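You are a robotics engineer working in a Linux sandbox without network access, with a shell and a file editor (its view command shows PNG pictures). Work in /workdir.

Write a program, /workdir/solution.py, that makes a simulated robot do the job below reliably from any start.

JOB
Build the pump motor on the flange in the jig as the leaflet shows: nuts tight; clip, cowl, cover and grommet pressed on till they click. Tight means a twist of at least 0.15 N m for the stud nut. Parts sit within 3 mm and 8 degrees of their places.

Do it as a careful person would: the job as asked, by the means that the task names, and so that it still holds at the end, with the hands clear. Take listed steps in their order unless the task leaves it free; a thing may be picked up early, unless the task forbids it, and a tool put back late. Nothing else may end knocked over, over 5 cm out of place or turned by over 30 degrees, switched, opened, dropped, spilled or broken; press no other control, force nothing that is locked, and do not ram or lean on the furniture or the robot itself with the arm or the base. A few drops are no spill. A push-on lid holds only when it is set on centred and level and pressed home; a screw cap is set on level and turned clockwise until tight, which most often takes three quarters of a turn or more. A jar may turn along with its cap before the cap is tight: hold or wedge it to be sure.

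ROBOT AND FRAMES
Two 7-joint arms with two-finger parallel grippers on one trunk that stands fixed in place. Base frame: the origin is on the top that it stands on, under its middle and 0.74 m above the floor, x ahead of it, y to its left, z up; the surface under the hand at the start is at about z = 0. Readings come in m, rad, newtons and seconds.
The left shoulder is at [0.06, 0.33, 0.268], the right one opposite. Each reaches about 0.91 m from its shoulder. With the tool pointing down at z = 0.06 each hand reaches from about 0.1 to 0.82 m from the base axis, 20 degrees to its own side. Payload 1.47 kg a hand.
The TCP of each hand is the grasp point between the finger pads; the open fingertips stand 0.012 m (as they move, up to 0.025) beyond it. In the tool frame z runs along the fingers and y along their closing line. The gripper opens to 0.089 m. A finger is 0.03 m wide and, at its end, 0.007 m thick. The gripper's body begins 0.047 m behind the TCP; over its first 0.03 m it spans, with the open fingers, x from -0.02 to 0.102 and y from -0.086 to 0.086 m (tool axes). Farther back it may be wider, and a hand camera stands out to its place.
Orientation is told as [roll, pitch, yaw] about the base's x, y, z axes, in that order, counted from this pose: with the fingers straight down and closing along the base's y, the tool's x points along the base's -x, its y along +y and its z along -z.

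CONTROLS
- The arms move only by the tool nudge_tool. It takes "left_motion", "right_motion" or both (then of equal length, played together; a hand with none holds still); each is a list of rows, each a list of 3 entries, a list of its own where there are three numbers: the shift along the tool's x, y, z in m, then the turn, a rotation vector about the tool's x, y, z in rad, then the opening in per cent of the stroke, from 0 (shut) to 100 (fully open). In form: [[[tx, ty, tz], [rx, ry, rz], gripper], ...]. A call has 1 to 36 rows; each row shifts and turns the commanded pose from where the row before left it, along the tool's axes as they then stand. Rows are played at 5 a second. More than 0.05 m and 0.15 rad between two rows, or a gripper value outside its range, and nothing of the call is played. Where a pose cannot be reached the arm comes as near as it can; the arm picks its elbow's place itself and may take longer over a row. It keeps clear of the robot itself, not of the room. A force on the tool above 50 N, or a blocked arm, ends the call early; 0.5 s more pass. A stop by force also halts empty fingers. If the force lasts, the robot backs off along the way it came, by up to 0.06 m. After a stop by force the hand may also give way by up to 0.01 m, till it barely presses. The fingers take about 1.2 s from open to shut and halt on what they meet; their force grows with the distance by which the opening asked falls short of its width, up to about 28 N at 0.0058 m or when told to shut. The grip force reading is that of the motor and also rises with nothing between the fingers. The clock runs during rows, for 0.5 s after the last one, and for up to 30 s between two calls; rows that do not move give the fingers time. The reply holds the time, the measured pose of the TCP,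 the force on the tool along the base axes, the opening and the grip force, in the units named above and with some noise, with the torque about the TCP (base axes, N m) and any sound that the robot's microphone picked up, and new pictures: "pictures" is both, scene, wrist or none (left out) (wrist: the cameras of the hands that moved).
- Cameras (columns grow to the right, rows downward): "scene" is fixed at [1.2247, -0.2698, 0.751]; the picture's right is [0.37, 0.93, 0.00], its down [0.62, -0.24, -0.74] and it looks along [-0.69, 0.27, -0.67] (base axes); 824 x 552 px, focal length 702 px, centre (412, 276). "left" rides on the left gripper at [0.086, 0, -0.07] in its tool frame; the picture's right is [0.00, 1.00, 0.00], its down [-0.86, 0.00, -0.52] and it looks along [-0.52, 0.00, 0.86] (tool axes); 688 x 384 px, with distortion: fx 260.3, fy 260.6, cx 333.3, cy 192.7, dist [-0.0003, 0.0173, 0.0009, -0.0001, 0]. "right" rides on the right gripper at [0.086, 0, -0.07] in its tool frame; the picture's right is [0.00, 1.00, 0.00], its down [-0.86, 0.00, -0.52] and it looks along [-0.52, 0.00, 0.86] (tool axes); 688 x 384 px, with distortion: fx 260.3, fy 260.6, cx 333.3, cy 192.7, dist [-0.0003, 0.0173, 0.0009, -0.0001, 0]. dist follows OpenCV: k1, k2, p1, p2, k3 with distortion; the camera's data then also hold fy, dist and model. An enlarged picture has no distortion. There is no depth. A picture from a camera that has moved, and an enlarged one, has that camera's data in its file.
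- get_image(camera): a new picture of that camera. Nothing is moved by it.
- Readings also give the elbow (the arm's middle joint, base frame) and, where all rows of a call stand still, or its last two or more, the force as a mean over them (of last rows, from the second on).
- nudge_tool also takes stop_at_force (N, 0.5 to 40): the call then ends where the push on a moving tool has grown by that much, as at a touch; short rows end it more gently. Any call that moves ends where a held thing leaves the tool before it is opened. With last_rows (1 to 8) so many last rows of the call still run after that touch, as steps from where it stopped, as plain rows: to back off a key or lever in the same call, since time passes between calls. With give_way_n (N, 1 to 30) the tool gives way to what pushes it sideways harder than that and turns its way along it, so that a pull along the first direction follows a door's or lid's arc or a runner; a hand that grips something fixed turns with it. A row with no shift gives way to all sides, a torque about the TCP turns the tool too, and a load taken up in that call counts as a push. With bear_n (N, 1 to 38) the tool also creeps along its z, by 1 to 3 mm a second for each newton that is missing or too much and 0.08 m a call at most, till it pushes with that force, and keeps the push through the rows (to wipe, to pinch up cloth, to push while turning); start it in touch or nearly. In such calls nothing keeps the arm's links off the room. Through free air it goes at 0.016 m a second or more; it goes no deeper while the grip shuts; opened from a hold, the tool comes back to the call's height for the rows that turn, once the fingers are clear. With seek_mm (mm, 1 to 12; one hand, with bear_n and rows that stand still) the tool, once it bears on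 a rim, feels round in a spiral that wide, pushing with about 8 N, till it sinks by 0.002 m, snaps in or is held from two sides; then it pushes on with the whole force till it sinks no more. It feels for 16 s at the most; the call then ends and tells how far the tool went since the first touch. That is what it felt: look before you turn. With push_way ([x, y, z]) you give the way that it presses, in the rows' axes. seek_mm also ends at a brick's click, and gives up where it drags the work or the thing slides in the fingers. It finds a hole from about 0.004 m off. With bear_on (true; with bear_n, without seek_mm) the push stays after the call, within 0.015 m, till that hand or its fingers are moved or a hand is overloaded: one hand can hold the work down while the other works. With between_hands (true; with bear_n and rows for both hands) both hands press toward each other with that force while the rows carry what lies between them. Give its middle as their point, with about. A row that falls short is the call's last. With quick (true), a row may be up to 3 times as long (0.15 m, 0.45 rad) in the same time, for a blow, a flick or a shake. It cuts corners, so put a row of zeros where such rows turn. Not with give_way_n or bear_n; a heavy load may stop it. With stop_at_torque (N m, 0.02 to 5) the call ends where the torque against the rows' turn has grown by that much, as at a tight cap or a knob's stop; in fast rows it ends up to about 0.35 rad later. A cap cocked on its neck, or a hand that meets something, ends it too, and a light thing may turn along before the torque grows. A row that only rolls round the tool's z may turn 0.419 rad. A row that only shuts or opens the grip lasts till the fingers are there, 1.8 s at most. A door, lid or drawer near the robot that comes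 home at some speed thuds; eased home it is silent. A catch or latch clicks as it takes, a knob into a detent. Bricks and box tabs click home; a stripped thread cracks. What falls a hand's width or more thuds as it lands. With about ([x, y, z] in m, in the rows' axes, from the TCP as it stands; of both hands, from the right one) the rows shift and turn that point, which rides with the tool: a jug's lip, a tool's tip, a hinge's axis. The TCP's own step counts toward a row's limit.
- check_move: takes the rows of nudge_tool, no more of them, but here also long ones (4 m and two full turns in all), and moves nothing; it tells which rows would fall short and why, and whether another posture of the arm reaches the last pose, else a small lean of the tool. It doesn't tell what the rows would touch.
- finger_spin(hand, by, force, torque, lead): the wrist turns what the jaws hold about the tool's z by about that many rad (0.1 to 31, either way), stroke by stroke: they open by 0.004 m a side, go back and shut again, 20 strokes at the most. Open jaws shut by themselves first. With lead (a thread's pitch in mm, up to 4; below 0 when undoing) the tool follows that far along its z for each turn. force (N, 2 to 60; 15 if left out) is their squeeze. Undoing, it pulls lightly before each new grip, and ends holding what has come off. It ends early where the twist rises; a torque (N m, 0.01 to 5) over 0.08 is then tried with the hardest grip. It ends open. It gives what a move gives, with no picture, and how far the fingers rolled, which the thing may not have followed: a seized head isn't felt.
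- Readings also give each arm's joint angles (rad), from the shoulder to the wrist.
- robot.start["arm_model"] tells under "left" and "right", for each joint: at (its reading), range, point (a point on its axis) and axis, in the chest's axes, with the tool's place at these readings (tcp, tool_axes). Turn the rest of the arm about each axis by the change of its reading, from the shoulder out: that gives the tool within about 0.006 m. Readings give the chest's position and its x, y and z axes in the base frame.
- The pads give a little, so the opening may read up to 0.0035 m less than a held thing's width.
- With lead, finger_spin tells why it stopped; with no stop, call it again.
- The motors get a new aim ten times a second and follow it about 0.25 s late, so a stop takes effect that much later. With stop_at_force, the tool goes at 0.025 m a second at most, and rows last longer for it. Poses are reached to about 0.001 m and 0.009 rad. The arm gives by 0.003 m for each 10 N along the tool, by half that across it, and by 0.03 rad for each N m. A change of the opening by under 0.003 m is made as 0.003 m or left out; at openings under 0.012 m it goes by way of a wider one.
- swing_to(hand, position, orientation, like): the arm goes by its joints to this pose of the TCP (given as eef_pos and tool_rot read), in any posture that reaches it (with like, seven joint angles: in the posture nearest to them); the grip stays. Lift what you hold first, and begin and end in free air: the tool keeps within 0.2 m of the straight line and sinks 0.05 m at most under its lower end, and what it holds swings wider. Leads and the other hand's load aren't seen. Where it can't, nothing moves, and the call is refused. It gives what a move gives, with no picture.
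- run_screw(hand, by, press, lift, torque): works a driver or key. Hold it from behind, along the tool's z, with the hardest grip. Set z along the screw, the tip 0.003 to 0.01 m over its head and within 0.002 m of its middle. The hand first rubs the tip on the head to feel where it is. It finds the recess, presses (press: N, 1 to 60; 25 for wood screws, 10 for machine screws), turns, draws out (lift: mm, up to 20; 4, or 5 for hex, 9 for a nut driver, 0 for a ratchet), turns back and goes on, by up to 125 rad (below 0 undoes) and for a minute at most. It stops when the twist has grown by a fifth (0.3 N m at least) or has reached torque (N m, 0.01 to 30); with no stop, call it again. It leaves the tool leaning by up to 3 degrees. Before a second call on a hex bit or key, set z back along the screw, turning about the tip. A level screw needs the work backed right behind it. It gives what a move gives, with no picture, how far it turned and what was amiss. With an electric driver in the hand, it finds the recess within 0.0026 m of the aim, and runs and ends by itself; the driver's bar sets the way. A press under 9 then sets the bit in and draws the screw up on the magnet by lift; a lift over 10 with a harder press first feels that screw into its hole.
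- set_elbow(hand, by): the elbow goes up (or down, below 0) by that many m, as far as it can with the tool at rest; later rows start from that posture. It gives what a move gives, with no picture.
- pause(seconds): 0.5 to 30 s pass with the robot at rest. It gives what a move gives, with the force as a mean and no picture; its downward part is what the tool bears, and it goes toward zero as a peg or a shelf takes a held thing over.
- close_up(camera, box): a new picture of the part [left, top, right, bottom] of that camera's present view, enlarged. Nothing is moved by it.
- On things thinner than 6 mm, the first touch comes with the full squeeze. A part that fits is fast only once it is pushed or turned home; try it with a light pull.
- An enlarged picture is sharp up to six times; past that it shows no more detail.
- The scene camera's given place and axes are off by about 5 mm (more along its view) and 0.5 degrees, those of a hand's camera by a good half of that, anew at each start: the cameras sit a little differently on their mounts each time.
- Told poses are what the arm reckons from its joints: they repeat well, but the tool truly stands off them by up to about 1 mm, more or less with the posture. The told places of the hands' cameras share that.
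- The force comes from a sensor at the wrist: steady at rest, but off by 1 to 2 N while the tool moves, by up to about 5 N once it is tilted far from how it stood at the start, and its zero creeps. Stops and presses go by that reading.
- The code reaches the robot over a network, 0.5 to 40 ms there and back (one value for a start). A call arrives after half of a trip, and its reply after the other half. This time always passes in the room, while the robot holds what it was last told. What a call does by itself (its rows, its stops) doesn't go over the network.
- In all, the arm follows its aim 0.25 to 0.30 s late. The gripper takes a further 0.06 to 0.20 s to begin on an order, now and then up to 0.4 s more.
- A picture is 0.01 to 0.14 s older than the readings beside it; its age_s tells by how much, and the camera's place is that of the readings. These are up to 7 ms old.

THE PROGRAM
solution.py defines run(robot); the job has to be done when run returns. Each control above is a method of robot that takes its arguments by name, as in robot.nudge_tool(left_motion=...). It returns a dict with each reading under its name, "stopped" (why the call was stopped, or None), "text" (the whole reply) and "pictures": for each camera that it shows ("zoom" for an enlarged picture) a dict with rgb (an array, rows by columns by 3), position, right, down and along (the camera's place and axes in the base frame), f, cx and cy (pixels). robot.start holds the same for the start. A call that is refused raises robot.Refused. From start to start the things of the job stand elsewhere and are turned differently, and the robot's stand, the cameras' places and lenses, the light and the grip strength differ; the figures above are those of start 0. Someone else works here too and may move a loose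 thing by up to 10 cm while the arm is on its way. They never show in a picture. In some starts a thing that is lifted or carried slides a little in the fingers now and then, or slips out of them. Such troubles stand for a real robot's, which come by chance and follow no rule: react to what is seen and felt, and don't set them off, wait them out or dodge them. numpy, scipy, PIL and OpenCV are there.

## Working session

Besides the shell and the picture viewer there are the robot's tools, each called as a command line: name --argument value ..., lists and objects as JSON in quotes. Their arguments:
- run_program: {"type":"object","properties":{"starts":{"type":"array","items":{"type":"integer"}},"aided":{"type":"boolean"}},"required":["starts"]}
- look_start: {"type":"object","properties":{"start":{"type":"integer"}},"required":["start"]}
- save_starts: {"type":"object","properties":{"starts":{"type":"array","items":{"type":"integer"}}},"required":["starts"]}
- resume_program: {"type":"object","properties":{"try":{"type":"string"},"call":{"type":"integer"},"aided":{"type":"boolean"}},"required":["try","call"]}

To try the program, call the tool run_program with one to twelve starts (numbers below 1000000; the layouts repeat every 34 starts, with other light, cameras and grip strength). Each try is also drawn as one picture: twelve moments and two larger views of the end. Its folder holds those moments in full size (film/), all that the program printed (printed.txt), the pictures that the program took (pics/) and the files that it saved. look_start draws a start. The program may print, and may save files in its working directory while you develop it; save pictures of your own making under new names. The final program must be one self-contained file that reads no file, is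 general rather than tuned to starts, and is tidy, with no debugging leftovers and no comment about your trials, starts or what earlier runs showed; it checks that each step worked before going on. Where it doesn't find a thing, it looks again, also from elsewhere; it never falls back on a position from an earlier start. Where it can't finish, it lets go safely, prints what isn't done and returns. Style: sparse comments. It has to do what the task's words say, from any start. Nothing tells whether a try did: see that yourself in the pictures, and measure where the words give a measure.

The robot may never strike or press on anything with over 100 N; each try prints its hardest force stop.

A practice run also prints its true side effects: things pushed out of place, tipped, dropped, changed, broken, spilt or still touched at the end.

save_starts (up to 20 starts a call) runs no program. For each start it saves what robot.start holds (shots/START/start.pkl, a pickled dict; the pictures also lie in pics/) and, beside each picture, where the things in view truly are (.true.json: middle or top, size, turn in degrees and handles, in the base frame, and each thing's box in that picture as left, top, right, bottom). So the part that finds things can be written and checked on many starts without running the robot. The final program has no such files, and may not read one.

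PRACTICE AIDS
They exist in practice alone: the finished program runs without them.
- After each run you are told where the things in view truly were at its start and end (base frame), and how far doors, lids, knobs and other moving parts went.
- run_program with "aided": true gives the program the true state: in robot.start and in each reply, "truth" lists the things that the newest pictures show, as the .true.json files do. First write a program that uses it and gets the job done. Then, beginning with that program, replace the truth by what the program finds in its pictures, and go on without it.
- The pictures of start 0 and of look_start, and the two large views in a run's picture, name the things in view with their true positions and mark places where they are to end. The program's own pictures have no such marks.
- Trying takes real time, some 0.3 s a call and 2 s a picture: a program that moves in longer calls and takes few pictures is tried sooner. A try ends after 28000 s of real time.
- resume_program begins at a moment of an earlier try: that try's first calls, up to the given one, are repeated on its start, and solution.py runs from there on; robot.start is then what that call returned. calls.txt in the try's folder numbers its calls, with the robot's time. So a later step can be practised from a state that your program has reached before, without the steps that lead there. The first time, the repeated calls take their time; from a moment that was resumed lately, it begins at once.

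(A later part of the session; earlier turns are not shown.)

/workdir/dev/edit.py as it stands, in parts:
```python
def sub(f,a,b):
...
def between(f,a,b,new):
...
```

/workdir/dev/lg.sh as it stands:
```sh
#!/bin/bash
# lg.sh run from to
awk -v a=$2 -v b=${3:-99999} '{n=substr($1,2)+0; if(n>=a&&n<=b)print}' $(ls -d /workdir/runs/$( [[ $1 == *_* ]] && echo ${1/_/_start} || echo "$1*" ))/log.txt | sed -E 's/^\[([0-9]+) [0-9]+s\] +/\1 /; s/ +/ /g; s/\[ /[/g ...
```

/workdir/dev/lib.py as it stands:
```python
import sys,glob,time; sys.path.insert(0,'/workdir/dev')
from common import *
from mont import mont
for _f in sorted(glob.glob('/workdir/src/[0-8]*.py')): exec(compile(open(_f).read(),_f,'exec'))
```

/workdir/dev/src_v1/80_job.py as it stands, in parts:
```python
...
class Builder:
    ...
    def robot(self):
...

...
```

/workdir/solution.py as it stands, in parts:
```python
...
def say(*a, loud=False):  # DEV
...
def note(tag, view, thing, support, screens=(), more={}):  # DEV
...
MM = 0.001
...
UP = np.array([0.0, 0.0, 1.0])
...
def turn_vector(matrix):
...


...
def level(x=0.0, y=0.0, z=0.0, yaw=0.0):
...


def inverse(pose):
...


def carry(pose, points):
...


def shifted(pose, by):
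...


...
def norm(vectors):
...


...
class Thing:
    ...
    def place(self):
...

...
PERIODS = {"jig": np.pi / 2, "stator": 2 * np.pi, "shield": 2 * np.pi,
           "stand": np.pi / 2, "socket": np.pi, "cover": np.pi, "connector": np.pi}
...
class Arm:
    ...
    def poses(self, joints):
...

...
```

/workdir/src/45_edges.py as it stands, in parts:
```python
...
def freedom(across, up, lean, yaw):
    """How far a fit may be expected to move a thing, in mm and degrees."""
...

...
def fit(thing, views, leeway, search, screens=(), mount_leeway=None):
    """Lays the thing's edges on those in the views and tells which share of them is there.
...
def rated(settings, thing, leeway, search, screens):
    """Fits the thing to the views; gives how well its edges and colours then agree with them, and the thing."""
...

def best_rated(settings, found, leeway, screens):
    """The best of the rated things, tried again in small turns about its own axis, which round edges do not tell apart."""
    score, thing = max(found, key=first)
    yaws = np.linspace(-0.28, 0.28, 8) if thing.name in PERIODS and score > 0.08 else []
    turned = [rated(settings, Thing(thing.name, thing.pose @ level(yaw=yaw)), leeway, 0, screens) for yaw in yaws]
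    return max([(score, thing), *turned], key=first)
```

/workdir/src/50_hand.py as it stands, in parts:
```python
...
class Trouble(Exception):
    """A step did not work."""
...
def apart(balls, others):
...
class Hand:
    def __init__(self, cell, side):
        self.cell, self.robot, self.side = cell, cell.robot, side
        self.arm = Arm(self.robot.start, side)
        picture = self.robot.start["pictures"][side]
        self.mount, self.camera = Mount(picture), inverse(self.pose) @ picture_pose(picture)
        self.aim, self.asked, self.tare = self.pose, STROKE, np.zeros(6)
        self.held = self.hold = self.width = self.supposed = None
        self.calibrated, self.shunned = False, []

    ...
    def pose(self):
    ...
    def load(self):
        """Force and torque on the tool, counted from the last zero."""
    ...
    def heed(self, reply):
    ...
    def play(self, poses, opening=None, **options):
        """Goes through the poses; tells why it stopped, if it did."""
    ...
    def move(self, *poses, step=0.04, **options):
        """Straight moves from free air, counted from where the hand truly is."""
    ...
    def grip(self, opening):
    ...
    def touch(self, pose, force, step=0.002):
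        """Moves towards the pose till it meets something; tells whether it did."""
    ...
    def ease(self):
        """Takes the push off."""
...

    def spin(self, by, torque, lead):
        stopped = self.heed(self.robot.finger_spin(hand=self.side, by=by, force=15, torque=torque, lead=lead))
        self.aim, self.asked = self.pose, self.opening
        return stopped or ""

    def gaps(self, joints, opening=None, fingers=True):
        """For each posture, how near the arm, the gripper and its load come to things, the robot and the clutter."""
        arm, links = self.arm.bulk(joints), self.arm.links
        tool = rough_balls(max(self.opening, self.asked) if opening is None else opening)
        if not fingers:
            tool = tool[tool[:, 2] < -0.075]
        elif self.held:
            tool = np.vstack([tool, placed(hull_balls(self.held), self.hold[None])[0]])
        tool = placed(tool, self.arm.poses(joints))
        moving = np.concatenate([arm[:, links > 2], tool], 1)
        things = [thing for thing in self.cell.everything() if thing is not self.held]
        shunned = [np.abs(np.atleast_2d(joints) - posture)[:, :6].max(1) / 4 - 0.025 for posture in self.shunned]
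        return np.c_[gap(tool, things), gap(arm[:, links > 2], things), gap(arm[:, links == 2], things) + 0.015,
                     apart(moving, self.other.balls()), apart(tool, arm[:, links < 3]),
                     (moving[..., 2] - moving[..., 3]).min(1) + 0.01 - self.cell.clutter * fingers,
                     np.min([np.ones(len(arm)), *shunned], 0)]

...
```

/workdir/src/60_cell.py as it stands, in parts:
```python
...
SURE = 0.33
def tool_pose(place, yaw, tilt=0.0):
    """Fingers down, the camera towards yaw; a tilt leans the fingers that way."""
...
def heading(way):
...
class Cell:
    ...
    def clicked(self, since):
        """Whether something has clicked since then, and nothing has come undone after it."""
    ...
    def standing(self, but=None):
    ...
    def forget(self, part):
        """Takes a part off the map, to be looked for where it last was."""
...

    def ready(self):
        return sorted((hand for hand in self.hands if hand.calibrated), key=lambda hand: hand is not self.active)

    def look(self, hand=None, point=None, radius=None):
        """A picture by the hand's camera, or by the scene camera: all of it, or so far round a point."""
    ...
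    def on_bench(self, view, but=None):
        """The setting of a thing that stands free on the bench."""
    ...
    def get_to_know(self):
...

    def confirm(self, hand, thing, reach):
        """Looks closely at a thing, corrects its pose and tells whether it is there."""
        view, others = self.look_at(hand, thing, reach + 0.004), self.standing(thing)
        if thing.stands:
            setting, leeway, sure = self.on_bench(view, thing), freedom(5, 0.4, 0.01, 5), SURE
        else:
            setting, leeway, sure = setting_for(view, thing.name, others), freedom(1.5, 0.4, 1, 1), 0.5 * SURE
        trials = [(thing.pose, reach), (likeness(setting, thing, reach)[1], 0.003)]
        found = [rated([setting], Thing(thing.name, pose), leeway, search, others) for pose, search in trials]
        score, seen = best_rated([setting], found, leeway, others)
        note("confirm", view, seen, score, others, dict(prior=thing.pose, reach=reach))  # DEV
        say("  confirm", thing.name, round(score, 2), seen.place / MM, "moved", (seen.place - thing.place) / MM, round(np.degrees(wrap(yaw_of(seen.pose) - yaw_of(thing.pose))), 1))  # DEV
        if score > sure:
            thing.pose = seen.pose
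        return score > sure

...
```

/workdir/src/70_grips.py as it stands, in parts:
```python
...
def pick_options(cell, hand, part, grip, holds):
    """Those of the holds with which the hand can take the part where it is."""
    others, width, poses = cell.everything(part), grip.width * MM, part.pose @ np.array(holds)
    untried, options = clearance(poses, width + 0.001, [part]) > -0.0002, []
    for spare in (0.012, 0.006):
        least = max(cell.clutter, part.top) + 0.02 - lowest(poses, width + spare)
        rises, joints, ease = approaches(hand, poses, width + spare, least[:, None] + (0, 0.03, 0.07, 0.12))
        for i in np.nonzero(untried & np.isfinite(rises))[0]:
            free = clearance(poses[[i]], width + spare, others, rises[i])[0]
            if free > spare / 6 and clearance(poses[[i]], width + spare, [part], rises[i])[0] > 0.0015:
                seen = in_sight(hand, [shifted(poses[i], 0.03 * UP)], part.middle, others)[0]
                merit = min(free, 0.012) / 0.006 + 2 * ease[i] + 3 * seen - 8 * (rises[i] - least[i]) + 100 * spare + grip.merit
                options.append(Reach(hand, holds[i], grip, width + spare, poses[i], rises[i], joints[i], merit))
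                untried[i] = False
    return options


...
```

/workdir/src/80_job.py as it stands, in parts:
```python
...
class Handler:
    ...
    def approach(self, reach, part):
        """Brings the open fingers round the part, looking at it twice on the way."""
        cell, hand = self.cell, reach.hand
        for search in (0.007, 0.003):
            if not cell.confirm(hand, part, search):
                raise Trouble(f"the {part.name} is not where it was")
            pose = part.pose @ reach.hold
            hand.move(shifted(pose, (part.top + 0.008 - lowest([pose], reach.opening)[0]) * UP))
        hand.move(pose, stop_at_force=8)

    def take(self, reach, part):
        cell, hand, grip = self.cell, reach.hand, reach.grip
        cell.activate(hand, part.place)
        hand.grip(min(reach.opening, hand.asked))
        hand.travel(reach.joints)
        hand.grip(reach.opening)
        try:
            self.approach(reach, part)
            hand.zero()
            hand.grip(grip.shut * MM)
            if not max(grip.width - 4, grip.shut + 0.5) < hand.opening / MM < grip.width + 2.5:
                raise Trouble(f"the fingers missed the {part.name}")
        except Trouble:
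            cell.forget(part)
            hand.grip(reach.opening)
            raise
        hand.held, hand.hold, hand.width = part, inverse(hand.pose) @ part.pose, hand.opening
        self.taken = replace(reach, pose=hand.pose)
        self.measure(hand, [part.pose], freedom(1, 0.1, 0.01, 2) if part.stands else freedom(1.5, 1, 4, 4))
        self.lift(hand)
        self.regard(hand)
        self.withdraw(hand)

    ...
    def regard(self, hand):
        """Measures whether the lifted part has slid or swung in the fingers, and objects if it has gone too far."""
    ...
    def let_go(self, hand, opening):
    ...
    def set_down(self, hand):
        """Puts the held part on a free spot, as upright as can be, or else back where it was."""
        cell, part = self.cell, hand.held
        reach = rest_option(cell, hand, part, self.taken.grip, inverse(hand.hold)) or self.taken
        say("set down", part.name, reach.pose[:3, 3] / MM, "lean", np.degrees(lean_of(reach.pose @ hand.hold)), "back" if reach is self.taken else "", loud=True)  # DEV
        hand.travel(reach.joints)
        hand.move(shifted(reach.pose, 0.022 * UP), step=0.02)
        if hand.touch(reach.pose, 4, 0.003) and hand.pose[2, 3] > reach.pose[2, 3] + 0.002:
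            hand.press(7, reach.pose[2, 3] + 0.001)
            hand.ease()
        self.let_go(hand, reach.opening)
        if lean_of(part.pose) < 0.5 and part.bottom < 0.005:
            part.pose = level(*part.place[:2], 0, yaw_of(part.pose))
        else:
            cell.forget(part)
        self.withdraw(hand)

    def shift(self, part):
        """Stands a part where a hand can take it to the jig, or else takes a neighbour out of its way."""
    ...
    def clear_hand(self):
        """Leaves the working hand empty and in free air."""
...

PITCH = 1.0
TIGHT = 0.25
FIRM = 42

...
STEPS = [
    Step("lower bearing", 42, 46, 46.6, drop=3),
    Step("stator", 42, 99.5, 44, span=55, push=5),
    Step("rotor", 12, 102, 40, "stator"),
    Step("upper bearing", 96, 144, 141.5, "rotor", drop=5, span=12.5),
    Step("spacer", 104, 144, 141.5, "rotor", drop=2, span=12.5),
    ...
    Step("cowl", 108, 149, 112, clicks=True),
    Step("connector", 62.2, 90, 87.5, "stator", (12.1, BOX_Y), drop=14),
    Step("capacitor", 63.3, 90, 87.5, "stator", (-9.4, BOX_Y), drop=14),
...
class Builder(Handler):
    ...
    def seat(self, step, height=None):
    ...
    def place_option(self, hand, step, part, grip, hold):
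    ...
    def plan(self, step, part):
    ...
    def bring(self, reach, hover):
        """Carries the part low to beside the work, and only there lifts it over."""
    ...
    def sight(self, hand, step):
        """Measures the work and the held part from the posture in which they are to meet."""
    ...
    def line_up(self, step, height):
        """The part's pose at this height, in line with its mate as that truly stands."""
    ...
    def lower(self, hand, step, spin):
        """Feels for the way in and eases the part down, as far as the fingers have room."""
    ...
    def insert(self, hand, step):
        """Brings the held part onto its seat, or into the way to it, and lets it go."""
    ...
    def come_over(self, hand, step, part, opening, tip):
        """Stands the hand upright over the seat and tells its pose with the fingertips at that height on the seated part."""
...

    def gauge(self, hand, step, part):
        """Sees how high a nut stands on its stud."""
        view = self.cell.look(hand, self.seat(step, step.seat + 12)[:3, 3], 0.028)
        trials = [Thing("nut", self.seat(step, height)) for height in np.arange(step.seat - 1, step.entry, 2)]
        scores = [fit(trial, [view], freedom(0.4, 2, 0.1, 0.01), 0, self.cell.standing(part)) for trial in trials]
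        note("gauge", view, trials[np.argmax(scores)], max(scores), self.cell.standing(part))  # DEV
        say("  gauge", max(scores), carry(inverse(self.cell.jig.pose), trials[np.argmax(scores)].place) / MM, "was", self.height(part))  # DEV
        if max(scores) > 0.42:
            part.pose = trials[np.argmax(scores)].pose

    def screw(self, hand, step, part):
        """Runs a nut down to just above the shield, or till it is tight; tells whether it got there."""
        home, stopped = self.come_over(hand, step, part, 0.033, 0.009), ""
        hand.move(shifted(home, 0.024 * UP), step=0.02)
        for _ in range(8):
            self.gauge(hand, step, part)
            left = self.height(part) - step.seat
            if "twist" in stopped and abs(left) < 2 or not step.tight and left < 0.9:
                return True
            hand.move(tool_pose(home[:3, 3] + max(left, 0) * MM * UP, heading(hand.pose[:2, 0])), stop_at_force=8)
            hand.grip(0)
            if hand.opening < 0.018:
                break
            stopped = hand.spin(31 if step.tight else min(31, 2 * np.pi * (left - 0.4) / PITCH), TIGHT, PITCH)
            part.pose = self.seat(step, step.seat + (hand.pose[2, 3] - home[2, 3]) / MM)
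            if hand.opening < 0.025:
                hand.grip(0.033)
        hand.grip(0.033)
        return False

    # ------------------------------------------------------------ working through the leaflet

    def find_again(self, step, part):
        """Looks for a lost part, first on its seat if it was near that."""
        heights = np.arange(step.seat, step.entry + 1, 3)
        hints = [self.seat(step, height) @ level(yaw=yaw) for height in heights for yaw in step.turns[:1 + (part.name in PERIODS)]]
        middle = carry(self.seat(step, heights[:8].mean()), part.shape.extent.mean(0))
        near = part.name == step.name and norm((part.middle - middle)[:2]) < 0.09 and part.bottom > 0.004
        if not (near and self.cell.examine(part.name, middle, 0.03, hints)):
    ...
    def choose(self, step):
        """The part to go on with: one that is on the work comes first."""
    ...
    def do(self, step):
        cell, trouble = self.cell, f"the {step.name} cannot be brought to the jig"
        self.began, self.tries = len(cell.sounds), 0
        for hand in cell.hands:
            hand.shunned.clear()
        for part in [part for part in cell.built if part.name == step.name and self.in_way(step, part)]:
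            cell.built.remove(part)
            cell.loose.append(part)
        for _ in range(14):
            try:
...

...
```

View /workdir/pics/m.png

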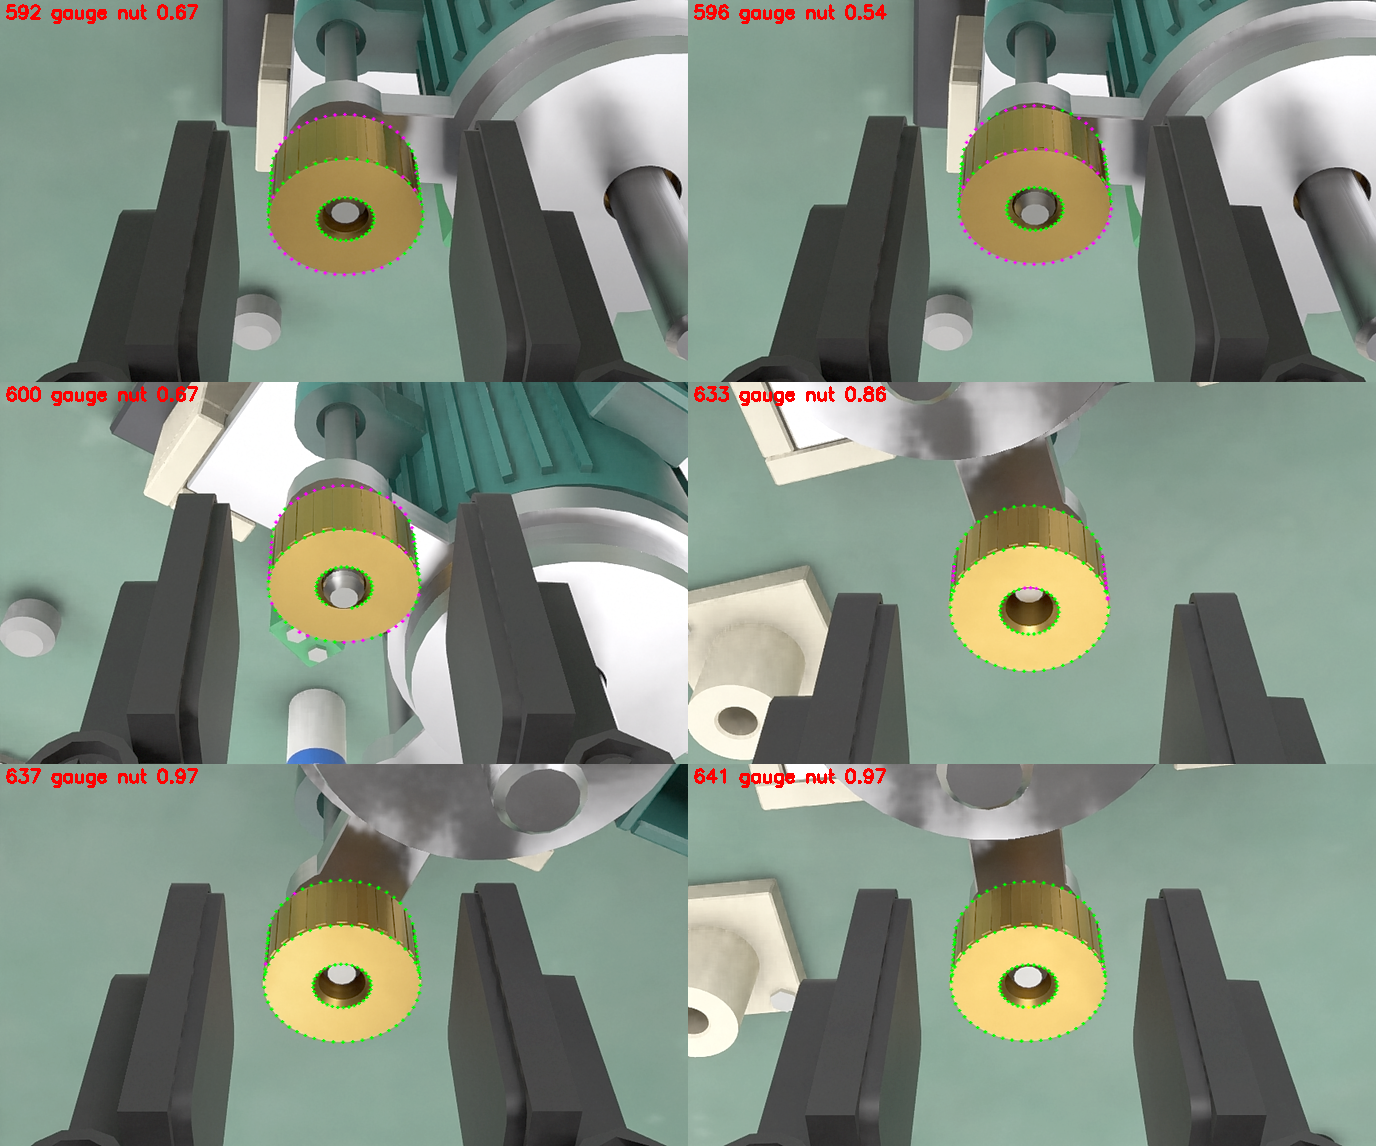

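```bash
cd /workdir && W=150 dev/lg.sh 029_7 264 296 | grep -E "^(26[4-9]|27[0-3]|28[7-9]|29[0-5]) l" | sed -E 's/ err \[[^]]*\] a \[[^]]*\]//' | cut -c1-200; cat dev/fake.py | head -60; cat dev/exp_base.py
```

```text
264 l t 278.1 p [716.3 157.2 45.5] F [0.2 -0.6 0.1] w 65.9/0N T [0.09 0.01 0.]
265 l t 279.1 p [717.1 158.5 33.9] F [0.1 -0.5 0.] w 65.9/0N T [0.08 0.01 0.01]
266 l t 280.8 p [717.5 158.2 34.5] F [0.5 -0.8 0.] w 54.0/27N T [0.12 0. 0.01]
268 l t 282.2 p [717.4 158. 46.] F [-0.1 -0.4 -1.2] w 54.0/27N T [0.06 -0.02 0.]
269 l t 282.9 p [718. 158.6 54.1] F [0. -0.5 -1.1] w 54.0/27N T [0.06 0. 0.]
271 l t 284.1 p [718.2 157.9 99.1] F [0.2 -0.4 -1.2] w 54.0/27N T [0.07 0.01 0.01]
272 l t 285.7 p [627.1 111.9 99.2] F [1. -0.4 0.1] w 18.1/1N T [0.06 0.13 0.] stopped (left hand): the held thing
273 l t 287.3 p [627.1 111.9 99.7] F [0.1 -0.7 0.1] w 58.7/0N T [0.09 0.02 0.01]
287 l t 324.7 p [648. 123.1 46.2] F [0.4 -0.8 0.3] w 66.9/0N T [0.13 0.05 0.]
288 l t 325.7 p [649.4 122.7 34.] F [0. -0.5 0.2] w 66.9/0N T [0.07 0. 0.01]
289 l t 327.6 p [649.4 122.9 34.2] F [0. -0.4 0.7] w 54.0/27N T [0.07 0.01 0.]
291 l t 329.2 p [649.5 122.4 46.6] F [0.2 -0.7 -0.8] w 54.0/28N T [0.1 0.01 0.01]
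292 l t 330.0 p [649.2 122.5 53.9] F [0.1 -0.3 -0.8] w 54.0/27N T [0.05 0.01 0.]
294 l t 331.6 p [649.3 122.7 98.6] F [0.2 -0.5 0.] w 5.1/2N T [0.08 0.03 0.] stopped in row 3 (left hand): the he
295 l t 333.4 p [649.6 122.7 98.6] F [0.1 -0.3 0.2] w 59.3/0N T [0.05 0.02 0.]
import lib; from lib import *
from t3 import tpose
import os
lib._out[0]=open(os.devnull,'w')
room=pickle.load(open('/workdir/dev/room.pkl','rb'))
class Fake:
    class Refused(Exception): pass
    def __init__(s,i): s.start=start(i); s.r=dict(s.start,text='',stopped=None); s.arms={k:Arm(s.start,k) for k in ('left','right')}; s.n=0
    def put(s,h,q):
        T=s.arms[h].poses(q)[0]; s.r=dict(s.r); s.r[h+'_joint angles']=list(q); s.r[h+'_eef_pos']=T[:3,3]; s.r[h+'_tool_rot']=Rotation.from_matrix(T[:3,:3]@DOWN).as_euler('xyz'); return s.r
    def swing_to(s,hand,position,orientation,like): s.n+=1; return s.put(hand,np.array(like))
    def nudge_tool(s,left_motion=None,right_motion=None,**k):
        h='left' if left_motion else 'right'; q=np.array(s.r[h+'_joint angles']); T=s.arms[h].poses(q)[0]
        for t,r,g in left_motion or right_motion:
            T=stepped(T,np.r_[t,r]); q=s.arms[h].solve(T[None],q)[0][0]; s.r[h+'_opening']=g/100*STROKE
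        return s.put(h,q)
def world(i,parts=True):
    c=Cell(Fake(i)); J,L,W=room[i]; J=min((J@level(yaw=k*np.pi/2) for k in range(4)),key=lambda T:abs(wrap(yaw_of(T)-yaw_of(L))))
    c.jig=Thing('jig',J); c.furniture=[*leaflet(L),Thing('wall',W,Shape().box((-1500, 1500), (-8, 45), (0, 520)))]
    if parts: c.loose=[Thing(*tpose(t)) for t in truth(i)]
    return c
import numpy as np, cv2, pickle, time, json
from scipy.spatial.transform import Rotation as Rot
np.set_printoptions(precision=4,suppress=True,linewidth=200)
DOWN=np.diag([-1.,1,-1])
def rz(a): return Rot.from_rotvec([0,0,a]).as_matrix()
def rv(v): return Rot.from_rotvec(v).as_matrix()
def logr(R): return Rot.from_matrix(R).as_rotvec()
class H:
    def __init__(s,robot,side):
        s.r=robot; s.side=side; s.last=robot.start; s.g=100; s.log=[]
    def take(s,r): s.last=r; s.log.append({k:v for k,v in r.items() if k!='pictures'}); return r
    @property
    def p(s): return np.array(s.last[s.side+'_eef_pos'])
    @property
    def R(s): return Rot.from_euler('xyz',s.last[s.side+'_tool_rot']).as_matrix()@DOWN
    @property
    def q(s): return np.array(s.last[s.side+'_joint angles'])
    def rows(s,rows,**k):
        return s.take(s.r.nudge_tool(**{s.side+'_motion':rows},**k))
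    def move(s,p,R=None,g=None,step=0.04,**k):
        if g is not None: s.g=g
        p0,R0=s.p,s.R
        R=R0 if R is None else R
        w=logr(R0.T@R); d=np.array(p)-p0
        n=max(1,int(np.ceil(max(np.linalg.norm(d)/step,np.linalg.norm(w)/0.14))))
        rows=[[(((R0@rv(w*i/n)).T@d)/n).tolist(),(w/n).tolist(),s.g] for i in range(n)]
        for i in range(0,n,36): r=s.rows(rows[i:i+36],**k)
        return r
    def cam(s):
        return s.p+s.R@np.array([.086,0,-.07]), s.R@np.array([[0,1,0],[-.855,0,-.5185],[-.5185,0,.855]]).T
    def zoom(s,P,rad):
        c,A=s.cam(); x=A.T@(np.array(P)-c); u=333.3+260.3*x[0]/x[2]; v=192.7+260.6*x[1]/x[2]
        h=max(32,260*rad/x[2]); w=h*688/384
        u=np.clip(u,w,688-w); v=np.clip(v,h,384-h)
        return s.r.close_up(camera=s.side,box=[int(u-w),int(v-h),int(u+w),int(v+h)])
def skew(a): return np.array([[0,-a[2],a[1]],[a[2],0,-a[0]],[-a[1],a[0],0]])
class Kin:
    def __init__(s,start,side):
        m=start['arm_model'][side]; c=np.array(start['chest position'])
        s.at=np.array(m['at']); s.lim=np.array(m['range']); s.P=np.array(m['point'])+c; s.A=np.array(m['axis']); s.A/=np.linalg.norm(s.A,axis=1)[:,None]
        s.tcp=np.array(m['tcp'])+c; s.R0=Rot.from_matrix(np.array(m['tool_axes']).T).as_matrix(); s.sg=s.A[0,2]
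    def fk(s,q):
        R=np.eye(3); t=np.zeros(3); P=[];A=[]
        for i in range(7):
            P.append(R@s.P[i]+t); A.append(R@s.A[i])
            K=skew(s.A[i]); d=q[i]-s.at[i]; Q=np.eye(3)+np.sin(d)*K+(1-np.cos(d))*K@K
            t=t+R@(s.P[i]-Q@s.P[i]); R=R@Q
        return R@s.tcp+t,R@s.R0,np.array(P),np.array(A)
    def ik(s,p,R,q=None):
        if q is None:
            az=np.arctan2(p[1]-s.P[0,1],p[0]-s.P[0,0]); q=np.array([s.sg*az,0,0,1.4,0,1.4,0])
            _,R1,_,A=s.fk(q); 
            x=R[:,0]; q[6]=np.clip(np.arctan2(np.cross(R1[:,0],x)@A[6],R1[:,0]@x),-3,3)
        q=np.array(q,float)
        for it in range(100):
            p1,R1,P,A=s.fk(q); e=np.r_[p-p1,.3*logr(R@R1.T)]
            if np.linalg.norm(e)<1e-5: return q
            J=np.vstack([np.cross(A,p1-P).T,.3*A.T]); J[:,2]=0
            d=J.T@np.linalg.solve(J@J.T+1e-4*np.eye(6),e); q=np.clip(q+d*min(1,.4/abs(d).max()),s.lim[:,0]+.02,s.lim[:,1]-.02)
        return None
def swing(h,p,R):
    k=Kin(h.r.start,h.side); q=k.ik(np.array(p),R)
    if q is None: print('no ik',p); return False
    try: h.take(h.r.swing_to(hand=h.side,position=list(map(float,p)),orientation=Rot.from_matrix(R@DOWN).as_euler('xyz').tolist(),like=q.tolist()))
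    except h.r.Refused as e: print('refused',p,e); return False
    print('swing',h.last['time_s'],(h.p-p)*1000,logr(h.R@R.T),h.q-q,h.last['stopped'])
    return True
```

```bash
cd /workdir && cat > /tmp/e.py <<'EOF'
import sys; sys.path.insert(0,'/workdir/dev')
from edit import *
between('45_edges.py','def best_rated',None,'''def best_rated(settings, found, leeway, screens):
    """The best of the rated things, tried again in turns about its own axis, which round edges do not tell apart."""
    score, thing = max(found, key=first)
    period = PERIODS.get(thing.name)
    for yaws in (np.linspace(-0.28, 0.28, 8), np.arange(np.pi / 2, period - 1, np.pi / 2)) if period and score > 0.08 else []:
        turned = [rated(settings, Thing(thing.name, thing.pose @ level(yaw=yaw)), leeway, 0, screens) for yaw in yaws]
        score, thing = max([(score, thing), *turned], key=first)
    return score, thing
''')
sub('60_cell.py','def confirm(self, hand, thing, reach):','def confirm(self, hand, thing, reach, sure=SURE):')
sub('60_cell.py','setting, leeway, sure = self.on_bench(view, thing), freedom(5, 0.4, 0.01, 5), SURE','setting, leeway = self.on_bench(view, thing), freedom(5, 0.4, 0.01, 5)')
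sub('60_cell.py','freedom(1.5, 0.4, 1, 1), 0.5 * SURE','freedom(1.5, 0.4, 1, 1), 0.6 * sure')
sub('80_job.py','''        for search in (0.007, 0.003):
            if not cell.confirm(hand, part, search):''','''        for search, sure in ((0.007, 0.85 * SURE), (0.003, 0.55 * SURE)):
            if not cell.confirm(hand, part, search, sure):''')
sub('80_job.py','''        except Trouble:
            cell.forget(part)
            hand.grip(reach.opening)''','''        except Trouble:
            hand.failed.append(reach.pose)
            cell.forget(part)
            hand.grip(reach.opening)''')
sub('80_job.py','''        cell.forget(part)
        raise Trouble(f"no hand can get at the {part.name}")''','''        cell.forget(part)
        cell.forgive()
        raise Trouble(f"no hand can get at the {part.name}")''')
sub('80_job.py','''        for hand in cell.hands:
            hand.shunned.clear()
''','''        cell.forgive()
''')
sub('60_cell.py','''    def ready(self):''','''    def forgive(self):
        """Allows the postures and grips that have failed to be tried again."""
        for hand in self.hands:
            hand.shunned, hand.failed = [], []

    def ready(self):''')
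sub('50_hand.py','self.calibrated, self.shunned = False, []','self.calibrated, self.shunned, self.failed = False, [], []')
sub('70_grips.py','''    for spare in (0.012, 0.006):
''','''    for pose in hand.failed:
        untried &= (norm(poses[:, :3, 3] - pose[:3, 3]) > 0.012) | (norm(turn_vector(poses[:, :3, :3] @ pose[:3, :3].T)) > 0.45)
    for spare in (0.012, 0.006):
''')
between('50_hand.py','    def spin(','    def gaps','''    def seek(self, force):
        """Bears on a rim and feels round for the way down."""
        self.play([self.aim] * 2, bear_n=force, seek_mm=3, push_way=(-self.aim[2, :3]).tolist())
        self.aim = self.pose

    def spin(self, by, torque, lead):
        """Screws with the fingers; tells how far they rolled and whether the torque was reached."""
        reply = self.robot.finger_spin(hand=self.side, by=by, force=15, torque=torque, lead=lead)
        stopped = self.heed(reply) or ""
        self.aim, self.asked = self.pose, self.opening
        return float(re.search(r"rolled: (\\S+)", reply["text"])[1]), "twist" in stopped

''')
between('80_job.py','    def gauge(','    # ------------------------------------------------------------ working','''    def gauge(self, hand, step, part):
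        """Sees how high a nut stands on its stud; the height counted from its turns is finer, and is kept if it agrees."""
        view = self.cell.look(hand, self.seat(step, step.seat + 12)[:3, 3], 0.028)
        trials = [Thing("nut", self.seat(step, height)) for height in np.arange(step.seat - 1, step.entry, 2)]
        scores = [fit(trial, [view], freedom(0.4, 2, 0.1, 0.01), 0, self.cell.standing(part)) for trial in trials]
        seen = trials[np.argmax(scores)]
        note("gauge", view, seen, max(scores), self.cell.standing(part))  # DEV
        say("  gauge", max(scores), carry(inverse(self.cell.jig.pose), seen.place) / MM, "was", self.height(part))  # DEV
        if max(scores) > 0.42 and abs(self.height(seen) - self.height(part)) > 1.9:
            part.pose = seen.pose

    def screw(self, hand, step, part):
        """Runs a nut down to just above the shield, or till it is tight; tells whether it got there."""
        home, tight = self.come_over(hand, step, part, 0.033, 0.009), False
        hand.move(shifted(home, 0.024 * UP), step=0.02)
        if abs(self.height(part) - step.seat - THREAD) < 1.9:
            part.pose = self.seat(step, step.seat + THREAD)
        for _ in range(8):
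            self.gauge(hand, step, part)
            left = self.height(part) - step.seat
            if tight and abs(left) < 2.6 or not step.tight and left < 1:
                return True
            hand.move(tool_pose(home[:3, 3] + max(left, 0) * MM * UP, heading(hand.pose[:2, 0])), stop_at_force=8)
            hand.grip(0)
            if hand.opening < 0.018:
                break
            rolled, tight = hand.spin(31 if step.tight else min(31, 2 * np.pi * (left - 0.7) / PITCH), TIGHT, PITCH)
            part.pose = self.seat(step, step.seat + max(left - PITCH * rolled / (2 * np.pi), 0))
            if hand.opening < 0.025:
                hand.grip(0.033)
        hand.grip(0.033)
        return False

''')
sub('80_job.py','PITCH = 1.0\n','PITCH = 1.0\nTHREAD = 5.9\n')
sub('80_job.py','''                hand.ease()
            height = self.height(part)''','''                hand.ease()
                if step.on == "stator" and step.at[1] and self.height(part) > step.entry - 1:
                    hand.seek(10)
            height = self.height(part)''')
EOF
python3 /tmp/e.py && cat > dev/exp_box.py <<'EOF'
_line_up=Builder.line_up
OFF=[np.zeros(3)]
def run(robot):
    b=Builder(Cell(robot)); cell=b.cell
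    cell.get_to_know()
    by={s.label:s for s in STEPS}
    b.do(by["stator"])
    rng=np.random.default_rng(int(abs(cell.jig.place[0])*1e6)%1000)
    for name in ("connector","cover"):
        step=by[name]; b.began=len(cell.sounds)
        try:
            b.clear_hand(); part=b.choose(step)
            while not (reach:=part.stands and b.plan(step,part)):
                b.shift(part); part=b.choose(step)
            b.take(reach,part); hand=reach.hand
            reach=b.place_option(hand,replace(step,drop=step.drop+2),part,b.taken.grip,inverse(hand.hold)); spin=reach.hold@hand.hold
            b.bring(reach,b.line_up(step,step.entry+22)@reach.hold); b.sight(hand,step)
            for k in range(5):
                a=rng.random()*6.28; off=level(*(np.array([np.cos(a),np.sin(a)])*(1.2+.2*k)*MM))
                probe=off@spin@inverse(hand.hold)
                hand.move(b.line_up(step,step.entry+3)@probe,step=.01)
                hand.touch(b.line_up(step,step.entry-2)@probe,5)
                p0=carry(inverse(b.line_up(step,step.entry)),part.place)/MM; t0=cell.readings["time_s"]
                hand.seek(8 if k%2==0 else 6)
                r=cell.readings
                say(name,k,"off",off[:2,3]/MM,"touch",p0,"after",carry(inverse(b.line_up(step,step.entry)),part.place)/MM,"dt",r["time_s"]-t0,"F",hand.load[:3],cell.sounds[b.began:],[l for l in r["text"].split("\n") if not any(l.startswith(k) for k in ("time_s","left_","right_","chest","hardest"))] if k<2 else "",loud=True)
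                if cell.clicked(b.began): break
                hand.move(shifted(hand.pose,(step.entry+4-b.height(part))*MM*UP),step=.004)
                b.regard(hand)
            b.lower(hand,step,spin); b.let_go(hand,reach.opening); cell.loose.remove(part); cell.built.append(part); part.pose=b.line_up(step,step.seat)
        except (Trouble,robot.Refused) as e: say("TROUBLE",e,loud=True)
EOF
dev/build.sh && cat dev/exp_box.py >> solution.py && python3 -m py_compile solution.py; rm -rf __pycache__
```

```text
2388 solution.py
```

run_program --starts '[3,8,1]'

```text
start 3: the program ran to its end; ended at 327 s after 233 calls; force stops 0; side effects: none; picture: runs/030_start3/film.png
truly, at the start (base frame, m): motor bearing middle [0.449, -0.217, 0.004], turned 65.0 degrees; motor stator middle [0.535, -0.066, 0.03], turned -75.0 degrees; motor rotor middle [0.537, 0.18, 0.066], turned -38.0 degrees; motor bearing middle [0.756, -0.096, 0.004], turned -169.0 degrees; bearing spacer middle [0.571, -0.182, 0.004], turned -177.0 degrees; rear shield middle [0.246, -0.107, 0.01], turned -153.0 degrees; dust seal middle [0.476, -0.17, 0.004], turned -90.0 degrees; motor fan middle [0.33, 0.169, 0.006], turned 60.0 degrees; motor capacitor middle [0.371, -0.175, 0.019], turned 121.0 degrees; connector block middle [0.657, -0.104, 0.018], turned 41.0 degrees; stud nut middle [0.639, 0.016, 0.007], turned -153.0 degrees; stud nut middle [0.336, 0.064, 0.007], turned 94.0 degrees; stud nut middle [0.71, -0.014, 0.007], turned 112.0 degrees; fan clip middle [0.331, -0.234, 0.006], turned 57.0 degrees; motor cowl middle [0.041, -0.208, 0.023], turned -124.0 degrees; box cover middle [0.218, 0.122, 0.013], turned 173.0 degrees
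truly, at the end (base frame, m): motor bearing middle [0.449, -0.217, 0.004], turned 65.0 degrees; motor stator middle [0.4, -0.03, 0.072], turned -180.0 degrees; motor rotor middle [0.537, 0.18, 0.066], turned -38.0 degrees; motor bearing middle [0.756, -0.096, 0.004], turned -169.0 degrees; bearing spacer middle [0.571, -0.182, 0.004], turned -177.0 degrees; rear shield middle [0.246, -0.107, 0.01], turned -153.0 degrees; dust seal middle [0.476, -0.17, 0.004], turned -90.0 degrees; motor fan middle [0.33, 0.169, 0.006], turned 60.0 degrees; motor capacitor middle [0.371, -0.175, 0.019], turned 121.0 degrees; connector block middle [0.389, 0.006, 0.081], turned 0.0 degrees; stud nut middle [0.639, 0.016, 0.007], turned -153.0 degrees; stud nut middle [0.336, 0.064, 0.007], turned 94.0 degrees; stud nut middle [0.71, -0.014, 0.007], turned 112.0 degrees; fan clip middle [0.331, -0.234, 0.006], turned 57.0 degrees; motor cowl middle [0.041, -0.208, 0.023], turned -124.0 degrees; box cover middle [0.4, 0.006, 0.1], turned 180.0 degrees
[78 80s] survey []
[124 163s]   pressed stator 41.95 -> 41.95 of 42 force 8.7 []
[147 196s] connector 0 off [0.12 1.19] touch [-0.    1.29  0.73] after [ -0.17   0.41 -21.97] dt 3.9 F [-0.5 -0.4  0.8] [] ["right joints allow a turn about the tool's z of: [0.698, -6.109]", 'the right tool went since the first touch: [0.0, 0.0001, -0.0224]', 'stopped in row 2 (right hand): it sank and bears again, or is held from two sides; the commanded pose is now the measured one']
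[152 213s] connector 1 off [-0.64 -1.24] touch [-0.68 -1.87  0.85] after [  1.2    0.23 -21.35] dt 6.5 F [-0.1  0.1  1.7] [] ["right joints allow a turn about the tool's z of: [0.698, -5.585]", 'the right tool went since the first touch: [-0.0024, -0.0026, -0.0223]', 'stopped in row 2 (right hand): it sank and bears again, or is held from two sides; the commanded pose is now the measured one']
[157 254s] connector 2 off [1.47 0.62] touch [ 1.06  0.67 -2.37] after [  1.58  -1.05 -21.48] dt 18.2 F [-2.2 -4.8  9.3] [] 
[162 278s] connector 3 off [-1.65  0.72] touch [-1.83 -0.81  0.69] after [  1.29  -0.81 -21.49] dt 9.2 F [ 0.1 -0.3  0.9] [] 
[167 298s] connector 4 off [1.2 1.6] touch [0.81 1.04 0.98] after [  1.72   1.23 -21.41] dt 6.6 F [0.  0.  0.8] [] 
[201 379s] cover 0 off [ 0.4  -1.13] touch [ 0.1  -1.37 -0.7 ] after [ 1.33  2.23 -1.79] dt 10.7 F [-0.8  0.4  1.9] [] ["right joints allow a turn about the tool's z of: [3.84, -2.269]", 'the right tool went since the first touch: [-0.0021, -0.0045, -0.0009]', 'stopped in row 2 (right hand): it sank and bears again, or is held from two sides; the commanded pose is now the measured one']
[206 412s] cover 1 off [-1.29 -0.55] touch [-2.11 -0.3  -0.07] after [-0.45  0.37 -2.36] dt 11.3 F [ 0.9 -0.3  1.8] [] ["right joints allow a turn about the tool's z of: [3.84, -2.269]", 'the right tool went since the first touch: [-0.0019, -0.0006, -0.0024]', 'stopped in row 2 (right hand): it sank and bears again, or is held from two sides; the commanded pose is now the measured one']
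[211 443s] cover 2 off [-1.53  0.47] touch [-1.67 -0.4  -0.64] after [ 0.03  1.86 -2.83] dt 12.0 F [ 0.4 -0.1  1.2] [] 
[216 473s] cover 3 off [1.33 1.22] touch [ 0.78  1.27 -0.25] after [ 0.51 -0.02 -2.85] dt 11.2 F [ 0.  -0.5  0.9] [] 
[221 506s] cover 4 off [-0.94  1.77] touch [-0.87  0.97 -0.52] after [-1.88  0.48 -3.12] dt 12.5 F [-0.5 -0.4  0.9] []

start 8: the program ran to its end; ended at 188 s after 156 calls; force stops 0; side effects: mo cover is still touched; picture: runs/030_start8/film.png
truly, at the start (base frame, m): motor bearing middle [0.106, -0.167, 0.004], turned -132.0 degrees; motor stator middle [0.125, 0.088, 0.03], turned -144.0 degrees; motor rotor middle [0.561, -0.199, 0.066], turned 47.0 degrees; motor bearing middle [0.472, -0.014, 0.004], turned 138.0 degrees; bearing spacer middle [0.368, -0.323, 0.004], turned -99.0 degrees; rear shield middle [0.68, -0.178, 0.01], turned -118.0 degrees; dust seal middle [0.217, 0.059, 0.004], turned 149.0 degrees; motor fan middle [0.253, -0.018, 0.006], turned 141.0 degrees; motor capacitor middle [0.298, 0.054, 0.019], turned -67.0 degrees; connector block middle [0.19, -0.038, 0.018], turned 157.0 degrees; stud nut middle [0.408, -0.041, 0.007], turned 101.0 degrees; stud nut middle [0.291, -0.082, 0.007], turned -102.0 degrees; stud nut middle [0.599, -0.378, 0.007], turned -130.0 degrees; fan clip middle [0.188, -0.203, 0.006], turned 1.0 degrees; motor cowl middle [0.503, -0.261, 0.023], turned -106.0 degrees; box cover middle [0.169, -0.301, 0.013], turned -147.0 degrees
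truly, at the end (base frame, m): motor bearing middle [0.106, -0.167, 0.004], turned -132.0 degrees; motor stator middle [0.375, -0.191, 0.072], turned -45.0 degrees; motor rotor middle [0.561, -0.199, 0.066], turned 47.0 degrees; motor bearing middle [0.472, -0.014, 0.004], turned 138.0 degrees; bearing spacer middle [0.368, -0.323, 0.004], turned -99.0 degrees; rear shield middle [0.68, -0.178, 0.01], turned -118.0 degrees; dust seal middle [0.217, 0.059, 0.004], turned 149.0 degrees; motor fan middle [0.253, -0.018, 0.006], turned 141.0 degrees; motor capacitor middle [0.298, 0.054, 0.019], turned -67.0 degrees; connector block middle [0.358, -0.225, 0.081], turned 135.0 degrees; stud nut middle [0.408, -0.041, 0.007], turned 101.0 degrees; stud nut middle [0.291, -0.082, 0.007], turned -102.0 degrees; stud nut middle [0.599, -0.378, 0.007], turned -130.0 degrees; fan clip middle [0.188, -0.203, 0.006], turned 1.0 degrees; motor cowl middle [0.503, -0.261, 0.023], turned -106.0 degrees; box cover middle [0.169, -0.302, 0.032], turned -147.0 degrees
[62 67s] survey []
[91 123s]   pressed stator 41.92 -> 42.22 of 42 force 14.5 []
[116 164s] connector 0 off [0.98 0.69] touch [1.15 1.46 0.1 ] after [ -1.73  -1.32 -21.2 ] dt 6.8 F [ 0.7 -0.1  0.9] [] ["right joints allow a turn about the tool's z of: [4.189, -3.491]", 'the right tool went since the first touch: [-0.0044, 0.0003, -0.0214]', 'stopped in row 2 (right hand): it sank and bears again, or is held from two sides; the commanded pose is now the measured one']
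[121 183s] connector 1 off [ 0.75 -1.18] touch [ 0.66 -0.54  0.44] after [ -1.55  -0.2  -20.87] dt 5.6 F [-0.5  0.3  0.9] [] ["right joints allow a turn about the tool's z of: [4.189, -3.491]", 'the right tool went since the first touch: [-0.0019, 0.0017, -0.0214]', 'stopped in row 2 (right hand): it sank and bears again, or is held from two sides; the commanded pose is now the measured one']
[126 208s] connector 2 off [0.37 1.56] touch [0.39 1.64 0.44] after [ -1.72  -0.88 -20.87] dt 10.1 F [0.  0.3 1. ] [] 
[131 235s] connector 3 off [0.97 1.51] touch [0.85 2.67 0.81] after [ -1.08  -0.53 -20.99] dt 10.5 F [-0.4  0.   0.6] [] 
[136 252s] connector 4 off [-1.75 -0.96] touch [-2.09 -0.66  0.46] after [  0.44  -0.22 -20.64] dt 5.6 F [-0.6 -0.1  0.7] [] 
[143 261s] shift cover right tilt 37.5 33 12.5
[156 276s] TROUBLE the cover has shifted in the fingers

start 1: the program ran to its end; ended at 366 s after 249 calls; force stops 0; side effects: none; picture: runs/030_start1/film.png
truly, at the start (base frame, m): motor bearing middle [0.352, -0.157, 0.004], turned 134.0 degrees; motor stator middle [0.826, 0.033, 0.03], turned -100.0 degrees; motor rotor middle [0.738, -0.249, 0.066], turned -11.0 degrees; motor bearing middle [0.666, -0.106, 0.004], turned 95.0 degrees; bearing spacer middle [0.553, -0.189, 0.004], turned 33.0 degrees; rear shield middle [0.182, -0.079, 0.01], turned 95.0 degrees; dust seal middle [0.69, -0.158, 0.004], turned -40.0 degrees; motor fan middle [0.453, 0.077, 0.006], turned -44.0 degrees; motor capacitor middle [0.545, -0.051, 0.019], turned -48.0 degrees; connector block middle [0.516, 0.193, 0.018], turned -48.0 degrees; stud nut middle [0.146, 0.083, 0.007], turned -47.0 degrees; stud nut middle [0.427, -0.196, 0.007], turned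 -25.0 degrees; stud nut middle [0.477, -0.158, 0.007], turned 137.0 degrees; fan clip middle [0.564, -0.123, 0.006], turned 141.0 degrees; motor cowl middle [0.444, 0.187, 0.023], turned 105.0 degrees; box cover middle [0.303, 0.253, 0.013], turned 33.0 degrees
truly, at the end (base frame, m): motor bearing middle [0.352, -0.157, 0.004], turned 134.0 degrees; motor stator middle [0.4, -0.031, 0.072], turned -179.0 degrees; motor rotor middle [0.738, -0.249, 0.066], turned -11.0 degrees; motor bearing middle [0.666, -0.106, 0.004], turned 95.0 degrees; bearing spacer middle [0.553, -0.189, 0.004], turned 33.0 degrees; rear shield middle [0.182, -0.079, 0.01], turned 95.0 degrees; dust seal middle [0.69, -0.158, 0.004], turned -40.0 degrees; motor fan middle [0.453, 0.077, 0.006], turned -44.0 degrees; motor capacitor middle [0.545, -0.051, 0.019], turned -48.0 degrees; connector block middle [0.388, 0.004, 0.081], turned 1.0 degrees; stud nut middle [0.146, 0.083, 0.007], turned -47.0 degrees; stud nut middle [0.427, -0.196, 0.007], turned -25.0 degrees; stud nut middle [0.477, -0.158, 0.007], turned 137.0 degrees; fan clip middle [0.564, -0.123, 0.006], turned 141.0 degrees; motor cowl middle [0.444, 0.187, 0.023], turned 105.0 degrees; box cover middle [0.399, 0.004, 0.099], turned 0.0 degrees
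[70 69s] survey []
[84 88s] TROUBLE the stator has shifted in the fingers
[85 92s] set down stator [527.01 297.18  39.22] lean 0.0 
[138 181s]   pressed stator 42.11 -> 40.31 of 42 force 13.9 []
[162 249s] connector 0 off [-0.98  0.69] touch [-0.95  0.89 -2.33] after [ -0.15  -0.06 -20.41] dt 18.1 F [2.7 1.2 6.5] [] ["left joints allow a turn about the tool's z of: [2.269, -3.84]", 'the left tool went since the first touch: [-0.0019, 0.001, 0.0001]']
[167 266s] connector 1 off [ 0.82 -1.14] touch [ 0.41 -0.91  0.14] after [  1.45  -1.21 -20.36] dt 6.5 F [-0.1  0.   1.2] [] ["left joints allow a turn about the tool's z of: [2.269, -3.84]", 'the left tool went since the first touch: [-0.0016, 0.0011, -0.0206]', 'stopped in row 2 (left hand): it sank and bears again, or is held from two sides; the commanded pose is now the measured one']
[172 289s] connector 2 off [0.05 1.6 ] touch [0.32 1.41 0.22] after [  2.31  -1.49 -20.18] dt 9.5 F [ 0.2 -0.1  0.9] [] 
[177 326s] connector 3 off [1.78 0.24] touch [ 1.7   0.27 -0.17] after [-1.37 -0.2   0.13] dt 16.8 F [-0.9  2.1  6. ] [] 
[182 362s] connector 4 off [-1.98 -0.28] touch [-2.18  0.56  0.53] after [-1.1   1.26  0.42] dt 17.2 F [ 2.7 -0.2  6.9] [] 
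[218 441s] cover 0 off [0.87 0.83] touch [ 0.53 -0.02  0.2 ] after [-0.29  2.53 -2.1 ] dt 10.4 F [0.  0.6 1.1] [] ["right joints allow a turn about the tool's z of: [3.84, -2.269]", 'the right tool went since the first touch: [0.0013, -0.0028, -0.0023]', 'stopped in row 2 (right hand): it sank and bears again, or is held from two sides; the commanded pose is now the measured one']
[223 469s] cover 1 off [-0.13  1.39] touch [-0.46  1.36  0.63] after [-0.79  2.65 -2.06] dt 10.2 F [0.3 0.9 0.9] [] ["right joints allow a turn about the tool's z of: [4.014, -2.269]", 'the right tool went since the first touch: [-0.0004, -0.002, -0.0025]', 'stopped in row 2 (right hand): it sank and bears again, or is held from two sides; the commanded pose is now the measured one']
[228 503s] cover 2 off [-0.6   1.48] touch [-1.31  1.92  0.03] after [-0.14  0.37 -2.45] dt 11.8 F [-0.1 -0.8  1.5] [] 
[233 533s] cover 3 off [-1.66  0.71] touch [-1.45  0.33  0.1 ] after [-1.59  2.55 -2.29] dt 10.8 F [0.4 0.4 1.5] [] 
[238 575s] cover 4 off [ 0.84 -1.81] touch [ 0.66 -1.74  0.48] after [ 6.58 -0.03 -0.71] dt 13.3 F [-2.6 -3.8  8.9] []
```

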